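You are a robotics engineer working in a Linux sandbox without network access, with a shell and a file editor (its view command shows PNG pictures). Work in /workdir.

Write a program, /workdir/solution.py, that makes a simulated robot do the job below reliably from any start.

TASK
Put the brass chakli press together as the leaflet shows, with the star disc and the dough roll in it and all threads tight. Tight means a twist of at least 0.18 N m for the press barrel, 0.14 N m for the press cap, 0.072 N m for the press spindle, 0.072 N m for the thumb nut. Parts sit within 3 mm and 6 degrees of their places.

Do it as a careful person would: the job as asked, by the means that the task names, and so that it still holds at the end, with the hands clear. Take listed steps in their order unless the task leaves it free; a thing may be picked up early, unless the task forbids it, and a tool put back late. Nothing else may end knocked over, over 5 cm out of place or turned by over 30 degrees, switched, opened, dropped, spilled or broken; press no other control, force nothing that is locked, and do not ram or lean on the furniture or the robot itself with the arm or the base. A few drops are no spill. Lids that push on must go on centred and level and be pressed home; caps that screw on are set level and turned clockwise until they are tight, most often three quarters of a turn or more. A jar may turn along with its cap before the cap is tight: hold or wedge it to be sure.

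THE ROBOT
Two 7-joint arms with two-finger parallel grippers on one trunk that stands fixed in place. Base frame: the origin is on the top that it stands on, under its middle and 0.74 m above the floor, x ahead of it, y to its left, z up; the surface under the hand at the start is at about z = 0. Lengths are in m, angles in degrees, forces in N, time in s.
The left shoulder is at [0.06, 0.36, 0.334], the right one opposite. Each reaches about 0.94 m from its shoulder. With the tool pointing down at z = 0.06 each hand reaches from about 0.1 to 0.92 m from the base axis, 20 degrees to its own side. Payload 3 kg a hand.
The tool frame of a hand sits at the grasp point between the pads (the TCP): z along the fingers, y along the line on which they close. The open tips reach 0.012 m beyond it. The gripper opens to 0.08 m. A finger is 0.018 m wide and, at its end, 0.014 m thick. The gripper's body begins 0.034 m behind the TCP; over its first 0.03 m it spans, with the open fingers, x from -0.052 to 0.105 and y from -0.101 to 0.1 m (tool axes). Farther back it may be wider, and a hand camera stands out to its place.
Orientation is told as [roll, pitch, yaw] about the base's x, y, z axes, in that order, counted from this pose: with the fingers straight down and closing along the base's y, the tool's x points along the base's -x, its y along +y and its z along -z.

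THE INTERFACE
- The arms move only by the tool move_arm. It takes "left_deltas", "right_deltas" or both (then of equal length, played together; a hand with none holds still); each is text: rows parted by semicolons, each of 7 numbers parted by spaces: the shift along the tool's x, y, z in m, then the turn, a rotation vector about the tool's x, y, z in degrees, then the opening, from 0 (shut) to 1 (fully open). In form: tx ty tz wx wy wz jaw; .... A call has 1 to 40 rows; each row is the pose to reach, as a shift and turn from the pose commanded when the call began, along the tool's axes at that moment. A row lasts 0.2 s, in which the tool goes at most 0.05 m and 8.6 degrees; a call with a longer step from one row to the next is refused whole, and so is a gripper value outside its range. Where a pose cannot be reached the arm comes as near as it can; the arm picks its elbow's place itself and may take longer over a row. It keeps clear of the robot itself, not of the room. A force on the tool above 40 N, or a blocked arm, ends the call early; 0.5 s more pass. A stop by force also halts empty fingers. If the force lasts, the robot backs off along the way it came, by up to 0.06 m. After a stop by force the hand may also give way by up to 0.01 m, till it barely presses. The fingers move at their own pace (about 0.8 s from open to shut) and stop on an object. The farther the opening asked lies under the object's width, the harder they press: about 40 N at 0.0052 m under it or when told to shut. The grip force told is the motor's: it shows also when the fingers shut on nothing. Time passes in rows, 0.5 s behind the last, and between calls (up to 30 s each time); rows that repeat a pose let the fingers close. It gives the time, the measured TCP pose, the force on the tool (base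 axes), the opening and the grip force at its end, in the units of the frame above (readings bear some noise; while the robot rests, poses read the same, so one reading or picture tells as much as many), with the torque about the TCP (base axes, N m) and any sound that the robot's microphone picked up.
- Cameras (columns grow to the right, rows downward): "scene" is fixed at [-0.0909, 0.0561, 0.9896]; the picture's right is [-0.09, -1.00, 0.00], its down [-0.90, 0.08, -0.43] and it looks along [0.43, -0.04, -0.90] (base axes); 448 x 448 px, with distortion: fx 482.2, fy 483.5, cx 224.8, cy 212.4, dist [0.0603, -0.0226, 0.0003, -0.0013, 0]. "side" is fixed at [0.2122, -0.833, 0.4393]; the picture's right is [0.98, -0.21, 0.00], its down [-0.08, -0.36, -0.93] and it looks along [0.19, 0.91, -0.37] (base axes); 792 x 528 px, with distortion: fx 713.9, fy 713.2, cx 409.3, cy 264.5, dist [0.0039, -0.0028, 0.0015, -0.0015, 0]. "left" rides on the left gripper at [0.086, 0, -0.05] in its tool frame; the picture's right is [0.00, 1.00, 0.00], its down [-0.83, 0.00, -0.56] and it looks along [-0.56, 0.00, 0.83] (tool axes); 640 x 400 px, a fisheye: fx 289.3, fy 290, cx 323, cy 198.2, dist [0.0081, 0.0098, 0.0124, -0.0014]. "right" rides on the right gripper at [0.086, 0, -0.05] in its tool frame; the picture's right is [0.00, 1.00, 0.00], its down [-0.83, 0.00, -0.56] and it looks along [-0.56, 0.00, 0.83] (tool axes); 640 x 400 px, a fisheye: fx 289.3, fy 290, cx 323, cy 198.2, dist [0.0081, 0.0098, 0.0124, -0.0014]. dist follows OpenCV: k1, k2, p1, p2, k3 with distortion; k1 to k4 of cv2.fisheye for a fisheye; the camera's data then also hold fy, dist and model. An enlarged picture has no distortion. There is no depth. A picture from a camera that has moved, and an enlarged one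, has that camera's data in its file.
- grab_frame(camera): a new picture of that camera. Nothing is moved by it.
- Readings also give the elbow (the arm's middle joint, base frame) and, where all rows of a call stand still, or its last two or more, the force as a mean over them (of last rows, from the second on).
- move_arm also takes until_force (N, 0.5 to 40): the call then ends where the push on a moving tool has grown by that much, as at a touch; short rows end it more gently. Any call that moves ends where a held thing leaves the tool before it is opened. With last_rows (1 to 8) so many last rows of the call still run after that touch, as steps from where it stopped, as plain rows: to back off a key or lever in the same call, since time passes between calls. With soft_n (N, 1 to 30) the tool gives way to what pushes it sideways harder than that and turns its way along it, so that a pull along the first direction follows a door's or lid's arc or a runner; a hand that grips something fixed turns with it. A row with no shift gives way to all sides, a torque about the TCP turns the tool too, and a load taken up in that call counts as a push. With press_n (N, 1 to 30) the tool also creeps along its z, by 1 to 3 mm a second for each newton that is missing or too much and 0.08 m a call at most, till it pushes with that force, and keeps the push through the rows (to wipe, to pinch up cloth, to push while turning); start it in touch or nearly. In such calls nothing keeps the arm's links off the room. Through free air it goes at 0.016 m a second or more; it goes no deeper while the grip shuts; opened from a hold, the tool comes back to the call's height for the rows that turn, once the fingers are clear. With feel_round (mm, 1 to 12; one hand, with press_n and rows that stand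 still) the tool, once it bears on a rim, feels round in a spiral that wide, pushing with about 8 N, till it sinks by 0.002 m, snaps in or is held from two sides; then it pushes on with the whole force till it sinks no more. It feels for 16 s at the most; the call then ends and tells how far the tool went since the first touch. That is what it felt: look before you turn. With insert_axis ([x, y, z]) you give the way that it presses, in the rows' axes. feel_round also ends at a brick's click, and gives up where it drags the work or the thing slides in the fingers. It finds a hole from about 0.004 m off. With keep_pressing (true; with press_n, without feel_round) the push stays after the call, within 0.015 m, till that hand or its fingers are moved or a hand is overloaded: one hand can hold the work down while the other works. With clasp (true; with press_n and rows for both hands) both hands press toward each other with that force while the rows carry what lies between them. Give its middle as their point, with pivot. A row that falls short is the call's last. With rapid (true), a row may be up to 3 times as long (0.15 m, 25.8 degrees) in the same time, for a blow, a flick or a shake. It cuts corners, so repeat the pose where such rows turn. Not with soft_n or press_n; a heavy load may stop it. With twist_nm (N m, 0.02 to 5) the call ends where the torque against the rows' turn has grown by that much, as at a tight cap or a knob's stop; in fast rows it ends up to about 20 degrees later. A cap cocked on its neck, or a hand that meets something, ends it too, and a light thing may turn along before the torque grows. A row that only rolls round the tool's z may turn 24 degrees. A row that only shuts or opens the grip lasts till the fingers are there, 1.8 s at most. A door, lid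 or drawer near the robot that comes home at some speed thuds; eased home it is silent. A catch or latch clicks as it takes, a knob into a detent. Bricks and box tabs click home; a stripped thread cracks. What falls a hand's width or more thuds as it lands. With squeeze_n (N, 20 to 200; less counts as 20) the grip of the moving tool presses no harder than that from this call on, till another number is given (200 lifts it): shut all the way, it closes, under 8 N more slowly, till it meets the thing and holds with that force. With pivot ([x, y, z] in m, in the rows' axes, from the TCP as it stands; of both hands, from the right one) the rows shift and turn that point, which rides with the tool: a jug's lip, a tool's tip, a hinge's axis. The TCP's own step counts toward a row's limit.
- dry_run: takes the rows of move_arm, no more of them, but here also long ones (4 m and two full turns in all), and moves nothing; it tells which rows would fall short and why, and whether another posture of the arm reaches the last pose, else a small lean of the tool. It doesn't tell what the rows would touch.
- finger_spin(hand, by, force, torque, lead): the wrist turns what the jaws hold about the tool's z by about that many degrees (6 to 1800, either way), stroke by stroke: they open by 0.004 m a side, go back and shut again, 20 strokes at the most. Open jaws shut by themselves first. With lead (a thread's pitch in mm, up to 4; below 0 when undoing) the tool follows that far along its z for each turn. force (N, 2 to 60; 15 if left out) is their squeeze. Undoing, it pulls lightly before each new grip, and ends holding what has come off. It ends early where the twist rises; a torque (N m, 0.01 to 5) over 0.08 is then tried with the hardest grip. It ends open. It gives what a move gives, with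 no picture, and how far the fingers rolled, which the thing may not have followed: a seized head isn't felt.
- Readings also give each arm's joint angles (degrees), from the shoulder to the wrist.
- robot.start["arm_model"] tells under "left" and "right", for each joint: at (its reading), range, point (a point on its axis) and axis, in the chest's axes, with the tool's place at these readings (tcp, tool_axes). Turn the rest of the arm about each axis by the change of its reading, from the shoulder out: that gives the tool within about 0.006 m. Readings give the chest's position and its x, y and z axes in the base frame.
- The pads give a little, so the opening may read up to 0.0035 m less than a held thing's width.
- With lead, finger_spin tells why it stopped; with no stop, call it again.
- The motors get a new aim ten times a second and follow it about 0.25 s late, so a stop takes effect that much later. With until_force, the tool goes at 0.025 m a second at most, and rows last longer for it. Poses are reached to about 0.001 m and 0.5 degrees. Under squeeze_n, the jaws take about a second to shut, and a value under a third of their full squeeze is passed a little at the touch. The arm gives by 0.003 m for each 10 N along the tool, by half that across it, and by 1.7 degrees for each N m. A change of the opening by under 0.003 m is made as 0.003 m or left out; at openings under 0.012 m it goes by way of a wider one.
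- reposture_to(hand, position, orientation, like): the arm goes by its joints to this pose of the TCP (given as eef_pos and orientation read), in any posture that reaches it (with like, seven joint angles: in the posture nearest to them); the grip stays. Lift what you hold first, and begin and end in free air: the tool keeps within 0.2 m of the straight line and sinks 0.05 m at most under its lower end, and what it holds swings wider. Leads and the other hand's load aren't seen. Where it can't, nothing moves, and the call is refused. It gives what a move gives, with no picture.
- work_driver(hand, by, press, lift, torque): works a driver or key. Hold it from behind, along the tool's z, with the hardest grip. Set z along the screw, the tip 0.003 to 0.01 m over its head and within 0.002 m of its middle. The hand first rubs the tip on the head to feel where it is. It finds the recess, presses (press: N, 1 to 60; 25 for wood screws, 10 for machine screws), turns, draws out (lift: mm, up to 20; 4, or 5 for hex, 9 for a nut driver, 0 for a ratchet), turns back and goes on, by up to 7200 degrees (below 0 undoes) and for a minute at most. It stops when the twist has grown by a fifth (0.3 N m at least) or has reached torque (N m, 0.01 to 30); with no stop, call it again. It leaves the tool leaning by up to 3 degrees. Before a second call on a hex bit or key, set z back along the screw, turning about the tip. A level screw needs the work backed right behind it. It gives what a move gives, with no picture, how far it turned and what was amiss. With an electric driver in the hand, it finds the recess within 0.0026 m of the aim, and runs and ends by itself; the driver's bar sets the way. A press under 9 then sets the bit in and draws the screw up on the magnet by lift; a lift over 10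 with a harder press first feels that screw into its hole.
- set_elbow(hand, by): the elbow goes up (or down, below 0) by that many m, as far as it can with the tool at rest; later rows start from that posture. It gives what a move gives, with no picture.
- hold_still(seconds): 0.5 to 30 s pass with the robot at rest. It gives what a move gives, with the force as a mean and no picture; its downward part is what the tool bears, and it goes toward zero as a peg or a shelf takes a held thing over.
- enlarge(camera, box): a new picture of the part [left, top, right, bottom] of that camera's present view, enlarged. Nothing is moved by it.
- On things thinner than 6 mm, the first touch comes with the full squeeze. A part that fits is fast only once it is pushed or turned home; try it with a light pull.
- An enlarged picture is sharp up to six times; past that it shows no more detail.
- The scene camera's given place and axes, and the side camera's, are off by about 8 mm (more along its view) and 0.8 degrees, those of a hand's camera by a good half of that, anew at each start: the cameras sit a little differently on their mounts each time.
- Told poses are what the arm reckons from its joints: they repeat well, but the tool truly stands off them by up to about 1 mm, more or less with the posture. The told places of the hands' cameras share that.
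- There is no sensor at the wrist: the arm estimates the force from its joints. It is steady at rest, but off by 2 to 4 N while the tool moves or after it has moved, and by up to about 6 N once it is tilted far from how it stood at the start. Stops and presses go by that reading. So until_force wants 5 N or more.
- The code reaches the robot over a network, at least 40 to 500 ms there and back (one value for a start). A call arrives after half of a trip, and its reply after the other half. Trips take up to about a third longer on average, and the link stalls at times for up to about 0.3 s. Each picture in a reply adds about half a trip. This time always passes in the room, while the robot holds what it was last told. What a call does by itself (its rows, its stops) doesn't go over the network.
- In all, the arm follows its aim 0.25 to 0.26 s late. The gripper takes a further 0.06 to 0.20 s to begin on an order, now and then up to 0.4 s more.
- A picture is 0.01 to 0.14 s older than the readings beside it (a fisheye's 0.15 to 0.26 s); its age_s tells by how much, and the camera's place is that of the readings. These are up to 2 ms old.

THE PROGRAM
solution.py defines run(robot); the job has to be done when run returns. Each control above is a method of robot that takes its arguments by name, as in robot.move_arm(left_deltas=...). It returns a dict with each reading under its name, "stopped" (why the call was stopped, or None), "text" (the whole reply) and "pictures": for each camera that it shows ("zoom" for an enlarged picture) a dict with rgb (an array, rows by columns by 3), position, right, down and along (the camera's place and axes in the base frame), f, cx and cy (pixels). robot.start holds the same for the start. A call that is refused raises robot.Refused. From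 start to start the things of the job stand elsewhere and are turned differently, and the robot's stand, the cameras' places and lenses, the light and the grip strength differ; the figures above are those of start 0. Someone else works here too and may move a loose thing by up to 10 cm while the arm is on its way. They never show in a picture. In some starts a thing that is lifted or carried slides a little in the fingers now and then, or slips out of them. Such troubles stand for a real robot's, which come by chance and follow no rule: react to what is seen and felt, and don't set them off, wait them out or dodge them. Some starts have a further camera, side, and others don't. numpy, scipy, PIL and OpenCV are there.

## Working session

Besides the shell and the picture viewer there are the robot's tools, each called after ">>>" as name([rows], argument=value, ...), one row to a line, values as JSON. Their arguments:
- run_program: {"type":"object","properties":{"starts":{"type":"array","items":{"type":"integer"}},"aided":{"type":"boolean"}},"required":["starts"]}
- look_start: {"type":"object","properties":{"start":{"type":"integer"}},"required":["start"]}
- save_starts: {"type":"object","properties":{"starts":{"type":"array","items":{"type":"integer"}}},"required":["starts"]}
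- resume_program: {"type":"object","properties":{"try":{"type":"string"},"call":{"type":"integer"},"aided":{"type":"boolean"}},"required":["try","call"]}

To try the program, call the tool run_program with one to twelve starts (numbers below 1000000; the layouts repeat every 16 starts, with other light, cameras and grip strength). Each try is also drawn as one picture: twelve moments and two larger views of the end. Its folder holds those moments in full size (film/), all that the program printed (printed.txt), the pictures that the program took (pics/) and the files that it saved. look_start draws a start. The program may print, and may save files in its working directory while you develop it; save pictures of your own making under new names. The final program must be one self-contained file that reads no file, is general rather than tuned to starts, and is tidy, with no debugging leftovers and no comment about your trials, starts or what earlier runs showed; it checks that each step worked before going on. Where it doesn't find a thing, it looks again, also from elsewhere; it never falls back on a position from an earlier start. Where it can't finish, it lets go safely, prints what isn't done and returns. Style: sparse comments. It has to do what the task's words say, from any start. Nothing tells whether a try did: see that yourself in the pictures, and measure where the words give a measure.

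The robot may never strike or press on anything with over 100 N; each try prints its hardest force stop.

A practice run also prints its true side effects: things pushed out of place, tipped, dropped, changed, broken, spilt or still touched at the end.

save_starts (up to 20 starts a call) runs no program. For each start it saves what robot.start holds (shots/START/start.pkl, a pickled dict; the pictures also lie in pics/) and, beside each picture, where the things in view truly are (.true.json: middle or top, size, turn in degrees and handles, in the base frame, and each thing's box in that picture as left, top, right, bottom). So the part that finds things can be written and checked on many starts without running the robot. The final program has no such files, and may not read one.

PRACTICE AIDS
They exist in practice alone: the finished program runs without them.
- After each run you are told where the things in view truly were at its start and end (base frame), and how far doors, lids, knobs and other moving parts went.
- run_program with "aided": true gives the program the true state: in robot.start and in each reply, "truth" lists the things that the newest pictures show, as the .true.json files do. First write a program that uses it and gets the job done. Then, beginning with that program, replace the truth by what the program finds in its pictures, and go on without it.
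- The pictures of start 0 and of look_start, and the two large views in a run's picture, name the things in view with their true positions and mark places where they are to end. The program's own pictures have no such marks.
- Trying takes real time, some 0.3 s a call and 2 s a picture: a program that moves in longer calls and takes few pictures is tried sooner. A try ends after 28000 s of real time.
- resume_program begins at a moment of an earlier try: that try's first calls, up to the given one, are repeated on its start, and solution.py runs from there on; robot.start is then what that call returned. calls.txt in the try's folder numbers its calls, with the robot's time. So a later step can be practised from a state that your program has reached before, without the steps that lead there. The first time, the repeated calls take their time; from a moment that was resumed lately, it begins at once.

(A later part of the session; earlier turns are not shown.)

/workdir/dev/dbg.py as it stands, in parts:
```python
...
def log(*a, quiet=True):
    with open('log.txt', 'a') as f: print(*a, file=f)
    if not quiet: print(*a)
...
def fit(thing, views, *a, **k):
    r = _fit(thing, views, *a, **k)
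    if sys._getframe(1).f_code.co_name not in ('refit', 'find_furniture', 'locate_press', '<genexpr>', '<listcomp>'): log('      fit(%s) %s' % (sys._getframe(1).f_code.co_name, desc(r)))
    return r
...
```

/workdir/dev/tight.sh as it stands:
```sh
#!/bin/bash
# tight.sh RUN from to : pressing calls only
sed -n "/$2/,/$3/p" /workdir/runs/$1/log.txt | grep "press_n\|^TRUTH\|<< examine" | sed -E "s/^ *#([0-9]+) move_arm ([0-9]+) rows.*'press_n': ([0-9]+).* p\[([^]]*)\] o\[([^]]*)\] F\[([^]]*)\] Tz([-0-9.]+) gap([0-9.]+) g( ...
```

```bash
cd /workdir && dev/tight.sh 053_start9 "CHECKPOINT piston" "CHECKPOINT cap" | grep -v "^TRUTH" | cut -c1-130; grep -n "passed its limit" runs/053_start9/log.txt | grep "#" | cut -c1-330
```

```text
419 r32 P12 p 0.2881, 0.0404, 0.1145 o -0.1, 0.1, 136.0 F -2.0, -0.6, 10.2 T 0.01 0.0208 g24.8
425 r14 P12 p 0.287, 0.0416, 0.1132 o 0.0, -0.6, 140.4 F -2.8, -1.4, 15.1 T 0.01 0.0214 g24.9
431 r12 P12 p 0.2871, 0.0407, 0.1108 o -0.1, 0.7, -169.9 F 0.7, -2.5, 7.9 T -0.04 0.0216 g24.3
446 r4 P24 p 0.2877, 0.041, 0.1099 o 0.0, 0.0, -11.4 F -0.8, -0.7, 20.8 T -0.02 0.0216 g25.0
447 r4 P24 p 0.2885, 0.0402, 0.11 o 0.1, 0.0, -41.4 F 0.3, -0.6, 23.2 T -0.18 0.0218 g25.2
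448 r4 P24 p 0.2885, 0.04, 0.11 o 0.0, 0.1, -71.2 F 0.5, 2.4, 27.1 T -0.22 0.0218 g24.5
449 r4 P24 p 0.2884, 0.0399, 0.11 o -0.1, 0.1, -100.9 F -1.6, -0.7, 24.5 T -0.19 0.0218 g24.9
450 r4 P24 p 0.2884, 0.0404, 0.11 o -0.1, 0.1, -130.7 F 0.4, -0.5, 21.5 T -0.40 0.0218 g25.2
451 r4 P24 p 0.2883, 0.0398, 0.11 o -0.1, 0.0, -160.8 F -1.4, -1.8, 22.6 T -0.17 0.0218 g24.8
452 r4 P24 p 0.2879, 0.0405, 0.1099 o 0.0, -0.1, 169.3 F -5.5, 0.2, 26.9 T -0.29 0.0218 g24.4
453 r4 P24 p 0.2871, 0.0405, 0.11 o 0.0, -0.2, 139.5 F -1.5, 2.8, 23.9 T -0.01 0.0218 g24.6
459 r4 P24 p 0.2873, 0.0399, 0.11 o 0.1, 0.1, 20.8 F -1.1, 0.6, -1.3 T -0.03 0.0216 g24.9
<< examine 0.3s cap        foot [287.2  40.2  85.4] lean 0.0 axis [0. 0. 1.] head -0.1 q 0.90
486 r4 P24 p 0.2866, 0.0397, 0.1118 o -0.1, -0.6, -10.6 F -3.2, -0.1, 22.5 T -0.09 0.0208 g25.2
487 r4 P24 p 0.2868, 0.0397, 0.11 o 0.0, -0.7, -40.7 F -1.9, -1.5, 19.6 T -0.22 0.0208 g24.7
488 r4 P24 p 0.2872, 0.0388, 0.11 o 0.0, -0.4, -70.4 F 1.4, -4.9, 20.6 T -0.23 0.0208 g24.9
489 r4 P24 p 0.2865, 0.038, 0.1098 o 0.1, -0.2, -100.2 F -2.5, -3.3, 21.9 T -0.34 0.0208 g25.2
490 r4 P24 p 0.287, 0.0383, 0.1098 o -0.1, 0.0, -130.0 F 0.8, -1.2, 21.6 T -0.20 0.0208 g25.1
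491 r4 P24 p 0.2862, 0.038, 0.1098 o -0.1, 0.0, -159.7 F -0.8, -0.7, 25.1 T -0.43 0.0208 g24.8
492 r4 P24 p 0.2867, 0.0383, 0.1098 o 0.0, -0.1, 170.5 F 0.0, 0.7, 25.0 T -0.38 0.0208 g24.9
493 r4 P24 p 0.2864, 0.0386, 0.1099 o 0.1, -0.1, 140.9 F -1.4, 0.7, 27.1 T -0.23 0.0208 g25.1
499 r4 P24 p 0.2876, 0.0362, 0.1098 o 0.0, -0.2, -9.0 F -1.4, -1.7, 22.7 T -0.24 0.0216 g25.0
500 r4 P24 p 0.2881, 0.0358, 0.1098 o 0.0, 0.1, -38.8 F 0.7, -1.3, 26.8 T -0.11 0.0216 g24.6
501 r4 P24 p 0.2878, 0.0361, 0.1098 o -0.1, 0.2, -68.6 F -1.3, -0.8, 21.4 T -0.15 0.0216 g24.8
502 r4 P24 p 0.2886, 0.0361, 0.1097 o -0.1, 0.1, -98.7 F 0.1, -3.9, 13.9 T -0.09 0.0216 g25.3
503 r4 P24 p 0.2885, 0.0358, 0.1098 o -0.1, 0.0, -98.8 F -1.4, -0.7, 0.0 T -0.06 0.0216 g25.2
<< examine 0.5s cap        foot [288.5  36.3  85.5] lean 0.0 axis [ 0. -0.  1.] head 1.1 q 0.92
521 r4 P12 p 0.2887, 0.0357, 0.1119 o -0.1, -0.3, -19.4 F -1.6, 0.3, 10.6 T -0.09 0.0210 g25.0
536 r4 P24 p 0.2901, 0.0351, 0.11 o 0.0, -0.1, -10.9 F -1.7, -0.5, 23.4 T -0.19 0.0208 g25.0
537 r4 P24 p 0.2907, 0.0342, 0.1099 o 0.0, 0.1, -40.4 F -1.9, -0.9, 26.3 T -0.31 0.0208 g25.4
538 r4 P24 p 0.2903, 0.0337, 0.11 o 0.0, 0.1, -70.1 F -0.8, -0.7, 23.4 T -0.29 0.0208 g25.1
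539 r4 P24 p 0.2899, 0.0342, 0.1098 o -0.1, -0.1, -100.2 F -1.5, -2.5, 24.4 T -0.21 0.0208 g24.9
540 r4 P24 p 0.29, 0.0348, 0.1097 o -0.1, 0.0, -129.9 F -1.4, -0.8, 22.6 T -0.29 0.0208 g25.1
541 r4 P24 p 0.2898, 0.0346, 0.1097 o 0.0, -0.1, -159.7 F -0.5, -3.0, 23.9 T -0.07 0.0208 g25.0
542 r4 P24 p 0.2892, 0.0351, 0.1101 o 0.0, -0.1, 170.6 F 0.1, 1.3, 24.5 T -0.20 0.0208 g25.0
543 r4 P24 p 0.2897, 0.0353, 0.1101 o 0.0, 0.0, 140.5 F 0.6, -0.6, 23.9 T -0.03 0.0208 g25.2
549 r4 P24 p 0.2897, 0.0339, 0.1116 o -0.6, 0.0, -11.9 F -0.8, -1.8, 20.0 T -0.10 0.0218 g25.5
550 r4 P24 p 0.289, 0.0351, 0.1099 o -0.2, -0.1, -42.2 F -2.7, -2.7, 15.0 T -0.08 0.0208 g25.3
551 r4 P24 p 0.2886, 0.0351, 0.1098 o 0.0, 0.1, -71.9 F -5.7, 4.1, 34.1 T -0.28 0.0208 g24.5
552 r4 P24 p 0.2886, 0.0351, 0.1099 o -0.1, -0.1, -101.7 F -0.5, 1.6, 25.2 T -0.03 0.0208 g25.5
553 r4 P24 p 0.2881, 0.0346, 0.1101 o 0.0, -0.1, -102.0 F 1.2, 0.4, 0.1 T -0.02 0.0208 g24.4
<< examine 0.3s cap        foot [288.9  37.6  85.3] lean 0.0 axis [-0. -0.  1.] head -0.4 q 0.92
580 r4 P24 p 0.2893, 0.0369, 0.1118 o 0.1, -0.3, -12.6 F -1.1, -1.6, 22.6 T -0.36 0.0208 g25.3
581 r4 P24 p 0.2895, 0.0359, 0.1119 o 0.0, -0.3, -42.2 F -0.7, -3.7, 25.1 T -0.44 0.0208 g24.7
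582 r4 P24 p 0.2893, 0.0367, 0.1119 o 0.1, 0.0, -72.1 F -2.6, 0.8, 24.8 T -0.17 0.0208 g25.2
583 r4 P24 p 0.2896, 0.0358, 0.1119 o 0.0, -0.1, -101.8 F -1.2, -0.7, 27.6 T -0.37 0.0208 g25.2
584 r4 P24 p 0.2894, 0.0354, 0.1119 o 0.0, -0.3, -131.6 F 0.7, 0.0, 24.3 T -0.25 0.0208 g24.8
585 r4 P24 p 0.2896, 0.0346, 0.1118 o 0.0, -0.2, -161.6 F -0.2, 0.1, 27.1 T -0.33 0.0208 g25.0
586 r4 P24 p 0.289, 0.0341, 0.112 o -0.1, 0.2, 178.1 F -1.2, 0.2, 1.7 T -0.06 0.0208 g25.2
<< examine 0.4s cap        foot [288.   34.5  85.1] lean 0.0 axis [ 0. -0.  1.] head -0.2 q 0.96
613 r4 P24 p 0.2875, 0.0333, 0.1101 o 0.0, -0.1, -10.7 F -0.7, -0.4, 22.6 T -0.22 0.0218 g24.8
614 r4 P24 p 0.2877, 0.0331, 0.1101 o 0.1, 0.0, -40.6 F 0.9, -0.6, 22.5 T -0.27 0.0218 g24.8
615 r4 P24 p 0.2881, 0.033, 0.1099 o 0.0, 0.1, -70.1 F 0.0, 0.1, 24.7 T -0.16 0.0218 g25.5
616 r4 P24 p 0.2882, 0.0324, 0.1097 o 0.0, 0.1, -100.1 F -0.3, -4.0, 24.0 T -0.30 0.0218 g25.5
617 r4 P24 p 0.2881, 0.0326, 0.1097 o -0.1, 0.0, -129.7 F -0.2, -1.6, 26.3 T -0.24 0.0218 g25.1
618 r4 P24 p 0.2878, 0.0335, 0.1098 o -0.1, 0.0, -159.5 F -3.1, 3.5, 27.1 T -0.35 0.0218 g25.1
619 r4 P24 p 0.2878, 0.0332, 0.1098 o -0.1, -0.1, 170.7 F -1.5, -0.5, 22.9 T -0.38 0.0218 g25.3
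620 r4 P24 p 0.2874, 0.0334, 0.1099 o 0.0, -0.1, 141.1 F 0.0, 1.4, 24.2 T -0.28 0.0218 g25.3
626 r4 P24 p 0.2859, 0.0334, 0.1098 o 0.0, -0.1, -11.1 F -2.3, 0.5, 16.6 T -0.21 0.0208 g24.9
627 r4 P24 p 0.2859, 0.0326, 0.1098 o 0.0, -0.2, -40.7 F -1.3, -0.9, 22.1 T -0.35 0.0208 g25.0
628 r4 P24 p 0.2862, 0.033, 0.1098 o 0.0, 0.1, -70.6 F -1.2, -0.7, 23.4 T -0.17 0.0208 g25.0
629 r4 P24 p 0.2866, 0.0326, 0.11 o -0.1, 0.0, -100.5 F 0.6, -2.0, 21.5 T -0.16 0.0208 g25.0
630 r4 P24 p 0.2861, 0.0324, 0.1099 o 0.0, 0.1, -130.3 F -2.0, -0.5, 29.1 T -0.28 0.0208 g24.6
631 r4 P24 p 0.2863, 0.0325, 0.1099 o -0.1, 0.0, -159.8 F 0.5, -1.4, 23.8 T -0.19 0.0208 g25.2
632 r4 P24 p 0.2866, 0.0327, 0.1099 o -0.1, 0.0, 170.2 F -0.4, -1.0, 24.4 T -0.32 0.0208 g24.8
633 r4 P24 p 0.2868, 0.0327, 0.11 o 0.0, -0.1, 140.8 F -0.5, 0.3, 25.1 T -0.37 0.0208 g25.1
<< examine 0.4s cap        foot [286.4  33.4  85.3] lean 0.0 axis [-0. -0.  1.] head -0.1 q 0.79
833:   #459 move_arm 4 rows to 0 0 0 0 0 30 0 {'press_n': 24, 'soft_n': 2} -> l t684.3 p[0.2873, 0.0399, 0.11] o[0.1, 0.1, 20.8] F[-1.1, 0.6, -1.3] Tz-0.03 gap0.0216 g24.9 q[10, 2, 44, 158, -5, 21, 79] STOP in row 3 (left hand): the force on the tool passed its limit at 40 N (the readings are from after the stop); cmd 
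899:   #503 move_arm 4 rows to 0 0 0 0 0 30 0 {'press_n': 24, 'soft_n': 2} -> l t743.7 p[0.2885, 0.0358, 0.1098] o[-0.1, 0.0, -98.8] F[-1.4, -0.7, 0.0] Tz-0.06 gap0.0216 g25.2 q[-4, 4, 57, 157, -10, 21, -37] STOP in row 3 (left hand): the force on the tool passed its limit at 40 N (the readings are from after the stop); cmd 
972:   #553 move_arm 4 rows to 0 0 0 0 0 30 0 {'press_n': 24, 'soft_n': 2} -> l t813.7 p[0.2881, 0.0346, 0.1101] o[0.0, -0.1, -102.0] F[1.2, 0.4, 0.1] Tz-0.02 gap0.0208 g24.4 q[-17, 7, 68, 156, -18, 22, -34] STOP in row 1 (left hand): the force on the tool passed its limit at 40 N (the readings are from after the stop); cmd 
1025:   #586 move_arm 4 rows to 0 0 0 0 0 30 0 {'press_n': 24, 'soft_n': 2} -> l t861.8 p[0.289, 0.0341, 0.112] o[-0.1, 0.2, 178.1] F[-1.2, 0.2, 1.7] Tz-0.06 gap0.0208 g25.2 q[0, 4, 53, 156, -8, 22, -121] STOP in row 4 (left hand): the force on the tool passed its limit at 40 N (the readings are from after the stop); cmd 
```

```bash
cd /workdir && for r in 4 5 11; do echo == $r; dev/tight.sh 053_start$r "CHECKPOINT piston" "CHECKPOINT cap" | grep P24 | cut -c1-130; done
```

```text
== 4
396 r4 P24 p 0.2822, 0.0277, 0.1103 o 0.1, 0.0, -11.4 F -2.5, 1.5, 22.9 T -0.15 0.0213 g34.5
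397 r4 P24 p 0.282, 0.0281, 0.1102 o 0.0, 0.1, -41.0 F -0.6, 2.9, 23.3 T -0.33 0.0213 g35.1
398 r4 P24 p 0.2826, 0.0276, 0.1102 o -0.1, 0.0, -70.7 F 0.1, -1.6, 27.3 T -0.24 0.0213 g35.3
399 r4 P24 p 0.283, 0.028, 0.1101 o 0.0, 0.1, -100.7 F 1.1, 1.3, 25.6 T -0.18 0.0213 g35.0
400 r4 P24 p 0.2828, 0.0276, 0.1101 o -0.1, 0.0, -130.4 F -1.8, 0.0, 27.4 T -0.30 0.0213 g34.5
401 r4 P24 p 0.2832, 0.0277, 0.1101 o 0.0, -0.1, -160.2 F 0.2, -0.9, 21.8 T -0.19 0.0213 g35.1
402 r4 P24 p 0.283, 0.0273, 0.1103 o 0.0, -0.1, 170.2 F 1.7, 0.0, 24.4 T -0.22 0.0213 g35.3
403 r4 P24 p 0.2825, 0.0278, 0.1103 o 0.0, 0.0, 140.3 F 1.6, -1.5, 19.8 T -0.28 0.0210 g34.8
409 r4 P24 p 0.2838, 0.0258, 0.112 o -0.5, -0.4, -12.6 F 1.1, -2.8, 24.2 T -0.22 0.0216 g35.7
410 r4 P24 p 0.2837, 0.0248, 0.1119 o -0.7, -0.4, -42.3 F -1.1, -5.7, 24.1 T -0.20 0.0216 g34.9
411 r4 P24 p 0.2833, 0.0235, 0.112 o -0.8, -0.2, -72.2 F -1.6, -4.2, 24.7 T -0.32 0.0216 g35.2
412 r4 P24 p 0.2824, 0.0238, 0.1118 o -1.0, -0.4, -101.8 F -1.0, 2.1, 26.6 T -0.16 0.0216 g34.8
413 r4 P24 p 0.2823, 0.0239, 0.1118 o -1.0, -0.3, -131.6 F 1.8, 0.4, 25.3 T -0.30 0.0216 g35.0
414 r4 P24 p 0.2821, 0.0245, 0.1116 o -0.9, -0.8, -161.5 F -0.5, 2.3, 27.8 T -0.24 0.0216 g35.4
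415 r4 P24 p 0.2819, 0.0251, 0.1121 o -1.0, -0.8, 168.9 F 0.7, 0.3, 26.5 T -0.26 0.0216 g35.0
416 r4 P24 p 0.2814, 0.0267, 0.112 o -0.5, -0.7, 139.0 F 1.1, 2.0, 21.3 T -0.21 0.0207 g34.9
== 5
477 r4 P24 p 0.2888, 0.0314, 0.1117 o 0.1, -0.1, -11.7 F -2.2, 0.3, 18.1 T -0.07 0.0216 g41.6
478 r4 P24 p 0.289, 0.031, 0.1113 o 0.1, -0.2, -41.6 F -2.9, -1.3, 20.4 T -0.19 0.0216 g41.6
479 r4 P24 p 0.2893, 0.0314, 0.1099 o 0.0, 0.0, -71.2 F -2.1, 2.9, 27.7 T -0.26 0.0216 g41.6
480 r4 P24 p 0.2894, 0.0311, 0.1099 o 0.0, 0.0, -100.8 F -1.1, 1.6, 26.0 T -0.23 0.0216 g42.2
481 r4 P24 p 0.2897, 0.0314, 0.1099 o 0.0, -0.1, -130.8 F 0.6, 1.2, 24.0 T -0.21 0.0216 g41.1
482 r4 P24 p 0.2893, 0.03, 0.1101 o 0.0, 0.1, -160.6 F -0.1, -0.8, 26.6 T -0.15 0.0216 g42.0
483 r4 P24 p 0.2901, 0.0305, 0.1102 o 0.0, -0.1, 169.6 F -0.8, 0.6, 23.8 T -0.22 0.0216 g41.5
484 r4 P24 p 0.2902, 0.0296, 0.1101 o 0.0, 0.0, 139.7 F -0.5, -0.5, 24.9 T -0.14 0.0216 g42.2
490 r4 P24 p 0.291, 0.0279, 0.1104 o 0.0, -0.5, -14.0 F -0.7, 0.6, 24.5 T -0.21 0.0208 g41.8
491 r4 P24 p 0.2909, 0.0275, 0.1103 o 0.1, -0.5, -43.9 F -1.3, 1.2, 23.8 T -0.21 0.0208 g42.2
492 r4 P24 p 0.2909, 0.0277, 0.1101 o 0.1, 0.0, -73.6 F -1.4, 3.0, 26.0 T -0.16 0.0208 g41.8
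493 r4 P24 p 0.2909, 0.0274, 0.11 o 0.0, 0.1, -103.4 F -0.8, 3.2, 28.8 T -0.16 0.0208 g41.9
494 r4 P24 p 0.2914, 0.0278, 0.1101 o 0.0, 0.0, -133.2 F 1.2, 0.8, 25.2 T -0.37 0.0208 g42.1
495 r4 P24 p 0.29, 0.028, 0.11 o 0.0, -0.1, -163.0 F -0.6, -0.2, 22.4 T -0.24 0.0208 g42.4
496 r4 P24 p 0.2901, 0.0278, 0.11 o 0.0, 0.1, 167.3 F -0.6, 0.2, 18.6 T -0.14 0.0208 g41.8
497 r4 P24 p 0.289, 0.0284, 0.1103 o 0.0, 0.1, 137.2 F -1.0, -1.0, 21.8 T -0.15 0.0208 g41.6
== 11
598 r4 P24 p 0.2284, -0.0184, 0.1103 o 0.0, 0.0, -31.2 F -0.8, 2.1, 22.8 T -0.15 0.0207 g33.4
599 r4 P24 p 0.2286, -0.0187, 0.1101 o 0.1, 0.0, -61.2 F 1.4, 4.9, 27.2 T -0.18 0.0207 g33.4
600 r4 P24 p 0.2288, -0.0189, 0.1101 o 0.0, 0.0, -90.7 F -1.0, 2.8, 26.4 T -0.45 0.0207 g33.2
601 r4 P24 p 0.2291, -0.0193, 0.1101 o 0.0, 0.0, -120.6 F 1.2, 1.5, 23.8 T -0.53 0.0207 g32.8
602 r4 P24 p 0.2286, -0.0192, 0.1101 o 0.0, 0.0, -150.2 F -1.4, -0.2, 22.0 T -0.37 0.0207 g32.4
603 r4 P24 p 0.2282, -0.0187, 0.1103 o 0.0, 0.0, 179.8 F -1.9, 0.3, 24.6 T -0.15 0.0207 g33.4
604 r4 P24 p 0.2275, -0.0179, 0.1101 o 0.0, -0.1, 150.1 F -0.1, 1.8, 21.1 T -0.32 0.0207 g33.2
605 r4 P24 p 0.2268, -0.0177, 0.1101 o 0.0, 0.1, 120.3 F -3.1, 0.9, 22.6 T -0.53 0.0207 g32.9
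611 r4 P24 p 0.2278, -0.0199, 0.1103 o 0.0, -0.2, -46.0 F -1.0, 1.8, 24.3 T -0.34 0.0207 g32.7
612 r4 P24 p 0.2278, -0.0204, 0.1103 o 0.1, 0.0, -75.5 F -0.2, 1.4, 26.3 T -0.34 0.0207 g33.0
613 r4 P24 p 0.2282, -0.0208, 0.1102 o 0.0, 0.1, -105.2 F 0.6, 1.6, 26.3 T -0.07 0.0207 g33.4
614 r4 P24 p 0.2274, -0.0199, 0.1104 o 0.0, -0.1, -135.1 F -1.0, 2.2, 24.0 T -0.16 0.0207 g32.8
615 r4 P24 p 0.2276, -0.0199, 0.1104 o -0.1, 0.0, -164.9 F 0.6, 3.3, 23.1 T -0.16 0.0207 g32.3
616 r4 P24 p 0.2275, -0.0198, 0.1104 o 0.0, 0.0, 165.0 F 0.6, -0.8, 22.2 T -0.16 0.0207 g33.1
617 r4 P24 p 0.2268, -0.0184, 0.11 o 0.0, 0.0, 135.2 F -1.1, 3.9, 24.6 T -0.20 0.0207 g32.2
618 r4 P24 p 0.2264, -0.0187, 0.11 o 0.0, 0.1, 105.3 F -0.5, 2.2, 24.4 T -0.25 0.0207 g33.0
```

```bash
cd /workdir; cat dev/lg.sh; sed -n '/CHECKPOINT barrel/,/CHECKPOINT piston/p' runs/053_start9/log.txt | grep -v "view\|reposture\|hold_still" | sed 's/axis \[[^]]*\]//; s/  */ /g; s/q\[[^]]*\]//' | cut -c1-230 | head -120
```

```text
#!/bin/bash
# lg.sh RUN [from-pattern] : compact log
sed -n "/${2:-.}/,\$p" /workdir/runs/$1/log.txt | sed "s/{'head pan, tilt': [^]]*\]}\?//; s/hold_still  {'seconds': 0.5}/rest/; s/move_arm //" | grep -v "grab_frame\|^<< lower\|^>>\| rest -> \| view [0-9]*$" | cut -c1-${3:-200}
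CHECKPOINT barrel call 252 t 368.2
TRUTH ring [286, 33] t0 z[0, 14] | star disc [285, 32] t0 z[3, 5] | dough roll [212, 251] t0 z[8, 58] | piston [284, 273] t0 z[8, 41] | crank [306, -337] t88 z[-2, 21] | barrel [286, 33] t0 z[5, 95] | cap [232, -165] t0 z[8, 35] |
>> complete dough roll
>> put_on dough roll
>> fetch dough roll
>> likely_hand dough roll
>> plan_pick dough roll 
<< plan_pick 0.1s dough roll foot [211.3 251.6 8.5] lean 0.5 head -0.0 q 0.97 | pick right cost 0.5 around 135 slant 0 open 56
<< likely_hand 0.1s 
 #253 move_arm 1 rows to 0 0 0 0 0 0 1 -> r t369.3 p[0.2876, 0.0335, 0.1651] o[0.0, 0.1, 60.1] F[-0.3, -0.1, -2.3] Tz-0.01 gap0.0798 g0.0  
>> inspect right dough roll
 fit(inspect) dough roll foot [211.7 251.7 7.7] lean 0.0 head 0.1 q 1.00
<< inspect 0.7s dough roll foot [211.7 251.7 7.7] lean 0.0 head 0.0 q 1.00
>> plan_pick dough roll 
<< plan_pick 0.1s dough roll foot [211.7 251.7 7.7] lean 0.0 head 0.0 q 1.00 | pick right cost 0.4 around 135 slant 0 open 56
>> pick_up dough roll 
 #260 move_arm 1 rows to 0 0 0 0 0 0 0.69 -> r t379.0 p[0.2449, 0.2523, 0.2443] o[0.1, -0.6, -179.8] F[1.0, -2.1, -3.4] Tz-0.01 gap0.0558 g0.1  
 fit(pick_up) dough roll foot [211.8 251.6 8.2] lean 0.2 head 0.0 q 1.00
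 fit(pick_up) dough roll foot [211.8 251.6 7.9] lean 0.0 head 0.2 q 1.00
 #264 move_arm 9 rows to 0.0001 0.0002 0.041 0.1 -0.3 -0.22 0.69 {'until_force': 8.0} -> r t384.9 p[0.2117, 0.252, 0.0649] o[-0.3, 0.0, 135.1] F[0.1, -0.8, -1.7] Tz-0.06 gap0.0558 g0.1  
 #265 move_arm 3 rows to 0.0002 0.0002 0.006 -0.3 -0 -0.12 0.69 {'until_force': 8.0} -> r t386.2 p[0.2117, 0.2512, 0.0583] o[0.1, -0.4, 135.6] F[1.9, 0.2, -2.4] Tz-0.13 gap0.0558 g0.1  
 #266 move_arm 2 rows to -0.0002 -0.0004 0.0024 0.1 0.4 0.38 0.69 {'until_force': 8.0} -> r t387.2 p[0.2121, 0.2513, 0.0567] o[0.2, 0.3, 135.0] F[0.3, 0.7, -3.0] Tz-0.10 gap0.0558 g0.1  
 #267 move_arm 1 rows to 0 0 0 0 0 0 0.45 -> r t388.4 p[0.2122, 0.2513, 0.0566] o[0.2, 0.3, 135.0] F[0.3, 0.8, -3.0] Tz-0.10 gap0.0364 g2.1  
 #271 move_arm 2 rows to 0.0001 0 -0.012 0 0 0 0.45 -> r t392.9 p[0.2119, 0.2515, 0.069] o[0.2, 0.3, 135.0] F[0.5, 2.4, -4.0] Tz0.01 gap0.0364 g1.3  
 #272 move_arm 4 rows to 0.0003 0.0002 -0.058 0 0 0 0.45 -> r t394.3 p[0.2117, 0.2508, 0.1257] o[0.2, 0.3, 135.0] F[1.5, 0.6, -4.8] Tz-0.08 gap0.0364 g1.2  
<< pick_up 0.2s 
<< fetch 1.1s 
>> aim right
>> measure_load right 
 fit(measure_load) dough roll foot [-0.6 -0.1 48.6] lean 179.6 head -42.9 q 0.99
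 fit(measure_load) dough roll foot [-0.6 -0.1 48.6] lean 179.6 head -42.9 q 0.99
 fit(measure_load) dough roll foot [-0.7 -0.1 48.6] lean 179.6 head -42.9 q 0.99
 fit(measure_load) dough roll foot [-0.8 -0.2 59.5] lean 179.6 head -42.9 q 0.27
<< measure_load 0.2s dough roll foot [-0.6 -0.2 48.6] lean 179.6 head -45.2 q 1.00
>> locate_press 
<< locate_press 0.1s press foot [285.9 33.3 -0.1] lean 0.0 head -1.8 q 0.79
<< aim 0.6s 
>> come_down right dough roll
>> wind_for right 
<< wind_for 0.0s 
 #280 move_arm REFUSED the dough roll slipped out of the hand like 0 now r t405.1 p[0.2877, 0.0328, 0.2044] o[-0.5, 0.0, -17.5] F[1.2, 1.0, -3.1] Tz-0.08 gap0.0362 g1.6  STOP in row 4 (right hand): the held thing left the tool; cm
<< come_down TROUBLE the dough roll slipped out of the hand
<< put_on TROUBLE the dough roll slipped out of the hand
TRUTH ring [286, 33] t0 z[0, 14] | star disc [285, 32] t0 z[3, 5] | dough roll [288, 32] t1 z[174, 224] | piston [284, 273] t0 z[8, 41] | crank [306, -337] t88 z[-2, 21] | barrel [286, 33] t0 z[5, 95] | cap [232, -165] t0 z[8, 35]
>> recover dough roll
>> back_off right
 #281 move_arm 1 rows to 0 0 0 0 0 0 0.6 -> r t406.1 p[0.2878, 0.0329, 0.2045] o[-0.4, -0.1, -17.5] F[1.3, 2.1, -2.0] Tz-0.04 gap0.0482 g0.0  {'heard': 'thud'}
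 #282 move_arm 5 rows to 0 0 -0.06 0 0 0 0.6 -> r t407.7 p[0.2876, 0.033, 0.2641] o[-0.4, -0.1, -17.5] F[0.5, 0.7, -4.3] Tz0.02 gap0.0482 g0.1  
<< back_off 0.0s 
>> go_on_with dough roll
>> examine right dough roll
<< examine 0.3s dough roll foot [285.9 33.3 3.5] lean 0.0 head 0.0 q 0.73
>> at_home dough roll dough roll
<< at_home 0.0s 
<< go_on_with 0.3s 
<< recover 0.3s 
>> back_off right
 #289 move_arm 1 rows to 0 0 0 0 0 0 0.75 -> r t417.9 p[0.2862, 0.0334, 0.165] o[-0.1, -0.3, -19.9] F[0.9, 1.3, -2.8] Tz0.01 gap0.0602 g0.1  
 #290 move_arm 4 rows to 0 -0 -0.06 0 0 0 0.75 -> r t419.3 p[0.2855, 0.033, 0.2251] o[-0.1, -0.2, -20.0] F[0.1, 1.4, -4.5] Tz-0.05 gap0.0602 g0.1  
<< back_off 0.0s 
>> examine right dough roll
<< examine 0.3s dough roll foot [285.9 33.3 3. ] lean 0.0 head 0.0 q 0.66
>> at_home dough roll dough roll
<< at_home 0.0s 
<< complete 2.4s 
CHECKPOINT dough call 297 t 430.6
TRUTH ring [286, 33] t0 z[0, 14] | star disc [285, 32] t0 z[3, 5] | dough roll [286, 33] t0 z[5, 55] | piston [284, 273] t0 z[8, 41] | crank [306, -337] t88 z[-2, 21] | barrel [286, 33] t0 z[5, 95] | cap [232, -165] t0 z[8, 35] | 
>> complete piston
>> put_on piston
>> fetch piston
>> likely_hand piston
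>> plan_pick piston 
<< plan_pick 0.2s piston foot [283.6 273.7 9.2] lean 0.3 head 0.0 q 0.94 | pick right cost 0.5 around 135 slant 0 open 30
<< likely_hand 0.2s 
 #298 move_arm 1 rows to 0 0 0 0 0 0 1 -> r t431.8 p[0.2861, 0.0333, 0.1648] o[0.0, 0.1, 19.8] F[0.7, 1.0, -2.2] Tz0.12 gap0.0800 g0.0  
>> inspect right piston
 fit(inspect) piston foot [284. 273. 9.7] lean 0.0 head 0.1 q 0.98
<< inspect 0.4s piston foot [284. 273. 9.7] lean 0.0 head 0.0 q 0.98
>> plan_pick piston 
<< plan_pick 0.3s piston foot [284. 273. 9.7] lean 0.0 head 0.0 q 0.98 | pick right cost 0.5 around 120 slant 0 open 30
>> pick_up piston 
 #305 move_arm 1 rows to 0 0 0 0 0 0 0.38 -> r t442.9 p[0.2835, 0.273, 0.1116] o[0.1, 0.1, 60.1] F[0.6, 2.0, -2.2] Tz-0.12 gap0.0304 g0.1  
 fit(pick_up) piston foot [284.1 273.3 9.4] lean 0.5 head -0.0 q 1.00
 fit(pick_up) piston foot [284.1 273.1 9.7] lean 0.0 head 0.0 q 0.98
 #309 move_arm 9 rows to 0.0002 0.0001 0.0413 -0 0.1 0.18 0.38 {'until_force': 8.0} -> r t448.8 p[0.2841, 0.2731, 0.0469] o[0.0, -0.1, 119.7] F[-0.4, 0.6, -1.1] Tz-0.05 gap0.0304 g0.0  
 #310 move_arm 3 rows to 0 0 0.0052 -0 0.1 -0.32 0.38 {'until_force': 8.0} -> r t450.0 p[0.284, 0.2729, 0.0422] o[0.1, 0.0, 120.2] F[0.2, 1.8, -1.6] Tz-0.04 gap0.0304 g0.1  
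 #311 move_arm 3 rows to -0.0001 -0.0002 0.0035 0.1 -0 0.18 0.38 {'until_force': 8.0} -> r t451.3 p[0.2841, 0.2729, 0.0391] o[0.1, 0.0, 120.2] F[0.2, 0.6, -0.8] Tz-0.09 gap0.0304 g0.0  
 #312 move_arm 1 rows to 0 0 0 0 0 0 0 -> r t452.3 p[0.2845, 0.2727, 0.039] o[-0.2, 0.2, 120.1] F[-0.4, 2.9, -1.5] Tz-0.07 gap0.0132 g24.7  
 #313 move_arm 3 rows to 0 -0 -0.012 0 0 0 0 -> r t453.5 p[0.2841, 0.273, 0.0507] o[-0.2, 0.1, 120.1] F[0.1, 0.4, -5.6] Tz-0.01 gap0.0132 g24.8  
 #314 move_arm 4 rows to 0.0001 -0.0002 -0.058 0 0 0 0 -> r t455.0 p[0.2844, 0.2726, 0.1089] o[-0.2, 0.1, 120.1] F[-0.6, 0.7, -4.5] Tz0.05 gap0.0132 g25.0  
<< pick_up 0.2s 
<< fetch 1.1s 
>> aim right
>> measure_load right 
 fit(measure_load) piston foot [-0.6 0.1 29.8] lean 178.9 head -60.0 q 0.89
 fit(measure_load) piston foot [-0.6 0.1 29.8] lean 178.9 head -60.0 q 0.89
 fit(measure_load) piston foot [-0.6 0.1 29.8] lean 179.1 head -60.0 q 0.89
 fit(measure_load) piston foot [-0.6 0.1 29.9] lean 179.2 head -60.0 q 0.90
<< measure_load 0.1s piston foot [-0.6 0.1 29.8] lean 178.9 head -60.0 q 0.89
>> locate_press 
<< locate_press 0.0s press foot [286. 33.5 0. ] lean 0.0 head -2.0 q 0.83
<< aim 0.4s 
>> come_down right piston
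>> wind_for right 
<< wind_for 0.0s 
 #322 move_arm 10 rows to -0.0005 0.0008 0.0489 0.11 1.31 -0 0 {'until_force': 8.0} -> r t467.4 p[0.286, 0.0328, 0.1422] o[-0.4, 0.8, -15.7] F[1.8, 2.7, -0.7] Tz-0.16 gap0.0132 g24.9  
 #323 move_arm 4 rows to 0 0.0005 0.0064 -0.19 0.31 -0 0 {'until_force': 8.0} -> r t468.8 p[0.2863, 0.0336, 0.1352] o[0.0, 1.4, -15.7] F[0.5, 3.3, -1.3] Tz-0.12 gap0.0132 g24.9  
 #324 move_arm 2 rows to 0.0002 -0.0002 0.0024 0.21 -0.29 0 0 {'until_force': 8.0} -> r t469.8 p[0.2862, 0.0336, 0.1331] o[0.0, 1.4, -15.7] F[1.4, 0.8, -3.0] Tz-0.15 gap0.0132 g25.7  
 fit(come_down) press foot [285.9 33.3 0.6] lean 0.0 head -2.0 q 0.63
>> measure_load right 
 fit(measure_load) piston foot [-0.1 0. 29.5] lean 178.9 head -60.0 q 0.44
 fit(measure_load) piston foot [-0.3 0. 29.6] lean 178.8 head -60.0 q 0.44
 fit(measure_load) piston foot [-0.9 0.1 37.6] lean 178.9 head -60.0 q 0.00
 fit(measure_load) piston foot [-1. 0.1 41.6] lean 178.9 head -60.0 q 0.03
<< measure_load 0.1s piston foot [-0.1 0. 29.5] lean 178.9 head -60.0 q 0.44
 #327 move_arm 2 rows to -0.0002 -0.0001 0.0026 0.17 -0.31 0 0 {'until_force': 6.0} -> r t472.4 p[0.2858, 0.0338, 0.1303] o[-0.4, 0.8, -15.7] F[0.8, -0.1, -3.6] Tz-0.20 gap0.0132 g24.9  
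 #328 move_arm 2 rows to -0.0008 -0.0002 0.0028 -0.23 0.29 -0 0 {'until_force': 6.0} -> r t473.5 p[0.2867, 0.0325, 0.1279] o[-0.4, 0.8, -15.7] F[1.7, 1.4, -2.9] Tz-0.24 gap0.0132 g24.8  
<< come_down 0.3s 
>> drop_in right piston
 #329 move_arm 3 rows to 0.0001 0.0005 0.0112 -0.23 0.29 -0 0 {'until_force': 5.0} -> r t474.9 p[0.2859, 0.0331, 0.1165] o[0.0, 1.4, -15.7] F[-0.9, 3.1, -1.2] Tz-0.08 gap0.0132 g25.1  
```

```bash
cd /workdir && cat > dev/lg2.sh <<'EOF'
#!/bin/bash
# lg2.sh RUN from to width : compact log between two patterns
sed -n "/$2/,/$3/p" /workdir/runs/$1/log.txt | grep -v "view [0-9]*$\|hold_still\|^>> \|<< \(likely_hand\|wind_for\|at_home\|back_off\|fetch [0-9]\|put_on\|aim [0-9]\)\|fit(measure" | sed "s/axis \[[^]]*\]//; s/  */ /g; s/ q\[[^]]*\]//; s/move_arm //; s/Tz[-0-9.]* //; s/{'until_force': \([0-9]*\).0}/uf\1/; s/(the readings are from after the stop)//" | cut -c1-${4:-170}
EOF
chmod +x dev/lg2.sh; dev/lg2.sh 053_start9 "#329 " "CHECKPOINT piston" 200 | head -70
```

```text
 #329 3 rows to 0.0001 0.0005 0.0112 -0.23 0.29 -0 0 uf5 -> r t474.9 p[0.2859, 0.0331, 0.1165] o[0.0, 1.4, -15.7] F[-0.9, 3.1, -1.2] gap0.0132 g25.1 
 #330 3 rows to -0.0004 0.0003 0.0058 0.17 -0.31 0 0 uf5 -> r t476.1 p[0.2872, 0.0335, 0.1107] o[0.0, 1.4, -15.7] F[-0.4, 1.9, -5.1] gap0.0132 g24.8 
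 #331 3 rows to 0.0006 -0.0003 0.003 0.17 -0.31 0 0 uf5 -> r t477.6 p[0.286, 0.0339, 0.1075] o[-0.4, 0.8, -15.7] F[1.9, 0.9, -1.0] gap0.0132 g25.1 STOP in row 3 (right hand): the force on the tool cha
 #332 1 rows to 0 0 0 0 0 0 0.27 -> r t478.7 p[0.286, 0.0339, 0.1077] o[-0.4, 0.8, -15.7] F[1.1, 1.1, -0.6] gap0.0212 g0.1 
<< drop_in 0.0s 
 #333 1 rows to 0 0 0 0 0 0 0.41 -> r t479.7 p[0.2863, 0.034, 0.108] o[-0.4, 0.8, -15.7] F[0.6, 1.0, 0.0] gap0.0332 g0.0 
 #334 4 rows to 0 0 -0.06 0 0 0 0.41 -> r t481.1 p[0.2866, 0.0338, 0.1679] o[-0.4, 0.8, -15.7] F[0.3, 2.3, -3.5] gap0.0332 g0.0 
 #335 reposture_to -> r t484.3 p[0.2856, 0.034, 0.1652] o[-0.1, 0.2, 80.2] F[0.5, 0.7, -2.7] gap0.0332 g0.0 
 #338 reposture_to -> r t488.9 p[0.2858, 0.0339, 0.1652] o[-0.2, 0.0, -20.0] F[1.0, -0.6, -2.2] gap0.0332 g0.0 
<< examine 0.3s piston foot [286. 33.5 62.6] lean 0.0 head 0.0 q 0.28
TRUTH ring [288, 41] t0 z[0, 14] | star disc [288, 39] t0 z[3, 5] | dough roll [289, 40] t0 z[5, 55] | piston [288, 40] t0 z[55, 88] | crank [306, -337] t88 z[-2, 21] | barrel [288, 41] t0 z[5, 95] | 
 #341 1 rows to 0 0 0 0 0 0 0.56 -> r t491.3 p[0.2858, 0.0339, 0.1652] o[-0.2, 0.0, -19.9] F[0.9, -0.5, -2.1] gap0.0452 g0.0 
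 #342 4 rows to 0 0 -0.06 0 0 0 0.56 -> r t492.7 p[0.2855, 0.0333, 0.2252] o[-0.1, 0.0, -19.9] F[-0.1, 0.8, -3.1] gap0.0452 g0.1 
 #343 reposture_to -> r t495.9 p[0.2863, 0.0335, 0.165] o[0.0, 0.1, 80.1] F[0.2, 1.0, -1.1] gap0.0452 g0.1 
 #346 reposture_to -> r t500.5 p[0.2864, 0.0334, 0.165] o[0.1, -0.1, -20.1] F[-0.7, -0.6, -0.8] gap0.0452 g0.0 
<< examine 0.2s piston foot [286. 33.5 64.1] lean 0.0 head 0.0 q 0.27
<< go_on_with 0.3s 
 #349 reposture_to -> r t506.1 p[0.3621, -0.344, 0.3925] o[15.8, 4.2, 64.9] F[0.6, 1.4, -1.3] gap0.0452 g0.2 
 #352 reposture_to -> r t509.7 p[0.4088, -0.1876, 0.3783] o[12.0, 4.0, 152.7] F[0.2, 1.7, -3.3] gap0.0452 g0.1 
 #355 reposture_to -> r t512.7 p[0.2444, -0.0829, 0.369] o[22.1, 11.1, -142.9] F[0.7, 0.8, -2.4] gap0.0452 g0.0 
<< survey 0.3s 
 #358 reposture_to -> r t517.4 p[0.2612, -0.2872, 0.6719] o[0.2, -0.2, 65.0] F[0.7, 1.5, -1.3] gap0.0452 g0.1 
 #359 reposture_to -> l t519.2 p[0.3558, 0.3558, 0.3989] o[-15.4, 3.1, -64.5] F[-1.9, -1.3, 1.0] gap0.0800 g0.2 
 #362 reposture_to -> l t522.9 p[0.4142, 0.1994, 0.3861] o[-10.7, 2.7, -152.8] F[-1.6, -0.2, 0.3] gap0.0800 g0.1 
 #365 reposture_to -> l t526.0 p[0.2501, 0.0797, 0.365] o[-22.2, 10.2, 143.3] F[0.4, -1.1, 0.0] gap0.0800 g0.0 
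<< survey 0.3s 
<< locate_press 0.4s press foot [288.1 42. -0.9] lean 0.0 head -2.8 q 0.75
<< search_press 0.8s 
<< take_stock 7.8s spare disc foot [364.7 315.9 23.4] lean 2.2 head -0.0 q 1.00
 spare disc foot [364.7 176. 22.9] lean 1.2 head 0.0 q 1.00
 cap foot [ 231.8 -164.3 7.1] lean 0.3 head -0.0 q 0.81
 crank foot [ 333.7 -311.6 9.7] lean 87.0 head -173.4 q 0.72
 thumb nut foot [ 427.1 -170. 10.7] lean 90.1 head 6.6 q 0.88
 spindle foot [ 360.4 -250. 7.7] lean 0.4 head 0.0 q 0.61
 #368 reposture_to -> l t539.2 p[0.2611, 0.2872, 0.6729] o[0.1, -0.1, -64.9] F[-0.4, -1.9, -1.8] gap0.0800 g0.0 
 #369 reposture_to -> r t542.1 p[0.2881, 0.0418, 0.1654] o[-0.1, 0.2, 79.9] F[0.3, -0.5, -2.8] gap0.0452 g0.0 
 #372 reposture_to -> r t546.6 p[0.2877, 0.0417, 0.1651] o[-0.1, 0.0, -20.1] F[1.1, -0.5, -2.1] gap0.0452 g0.1 
<< examine 0.3s piston foot [288.1 42. 55.6] lean 0.0 head 0.0 q 0.37
<< go_on_with 0.3s 
<< recover 9.6s 
 #375 1 rows to 0 0 0 0 0 0 0.71 -> r t549.0 p[0.2877, 0.0417, 0.1651] o[-0.1, 0.0, -20.0] F[1.0, -0.6, -2.1] gap0.0572 g0.1 
 #376 4 rows to 0 0 -0.06 0 0 0 0.71 -> r t550.5 p[0.288, 0.0422, 0.2255] o[-0.1, 0.0, -20.0] F[-1.4, 2.0, -2.5] gap0.0572 g0.0 
 #377 reposture_to -> r t553.7 p[0.2884, 0.0423, 0.1647] o[0.0, 0.0, 80.0] F[0.6, 1.1, -0.8] gap0.0572 g0.0 
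 #380 reposture_to -> r t558.2 p[0.2886, 0.0421, 0.1647] o[0.0, -0.2, -20.0] F[1.1, 2.7, -1.7] gap0.0572 g0.1 
<< examine 0.2s piston foot [288.1 42. 55.6] lean 0.0 head 0.0 q 0.40
<< complete 12.0s 
CHECKPOINT piston call 383 t 560.7
```

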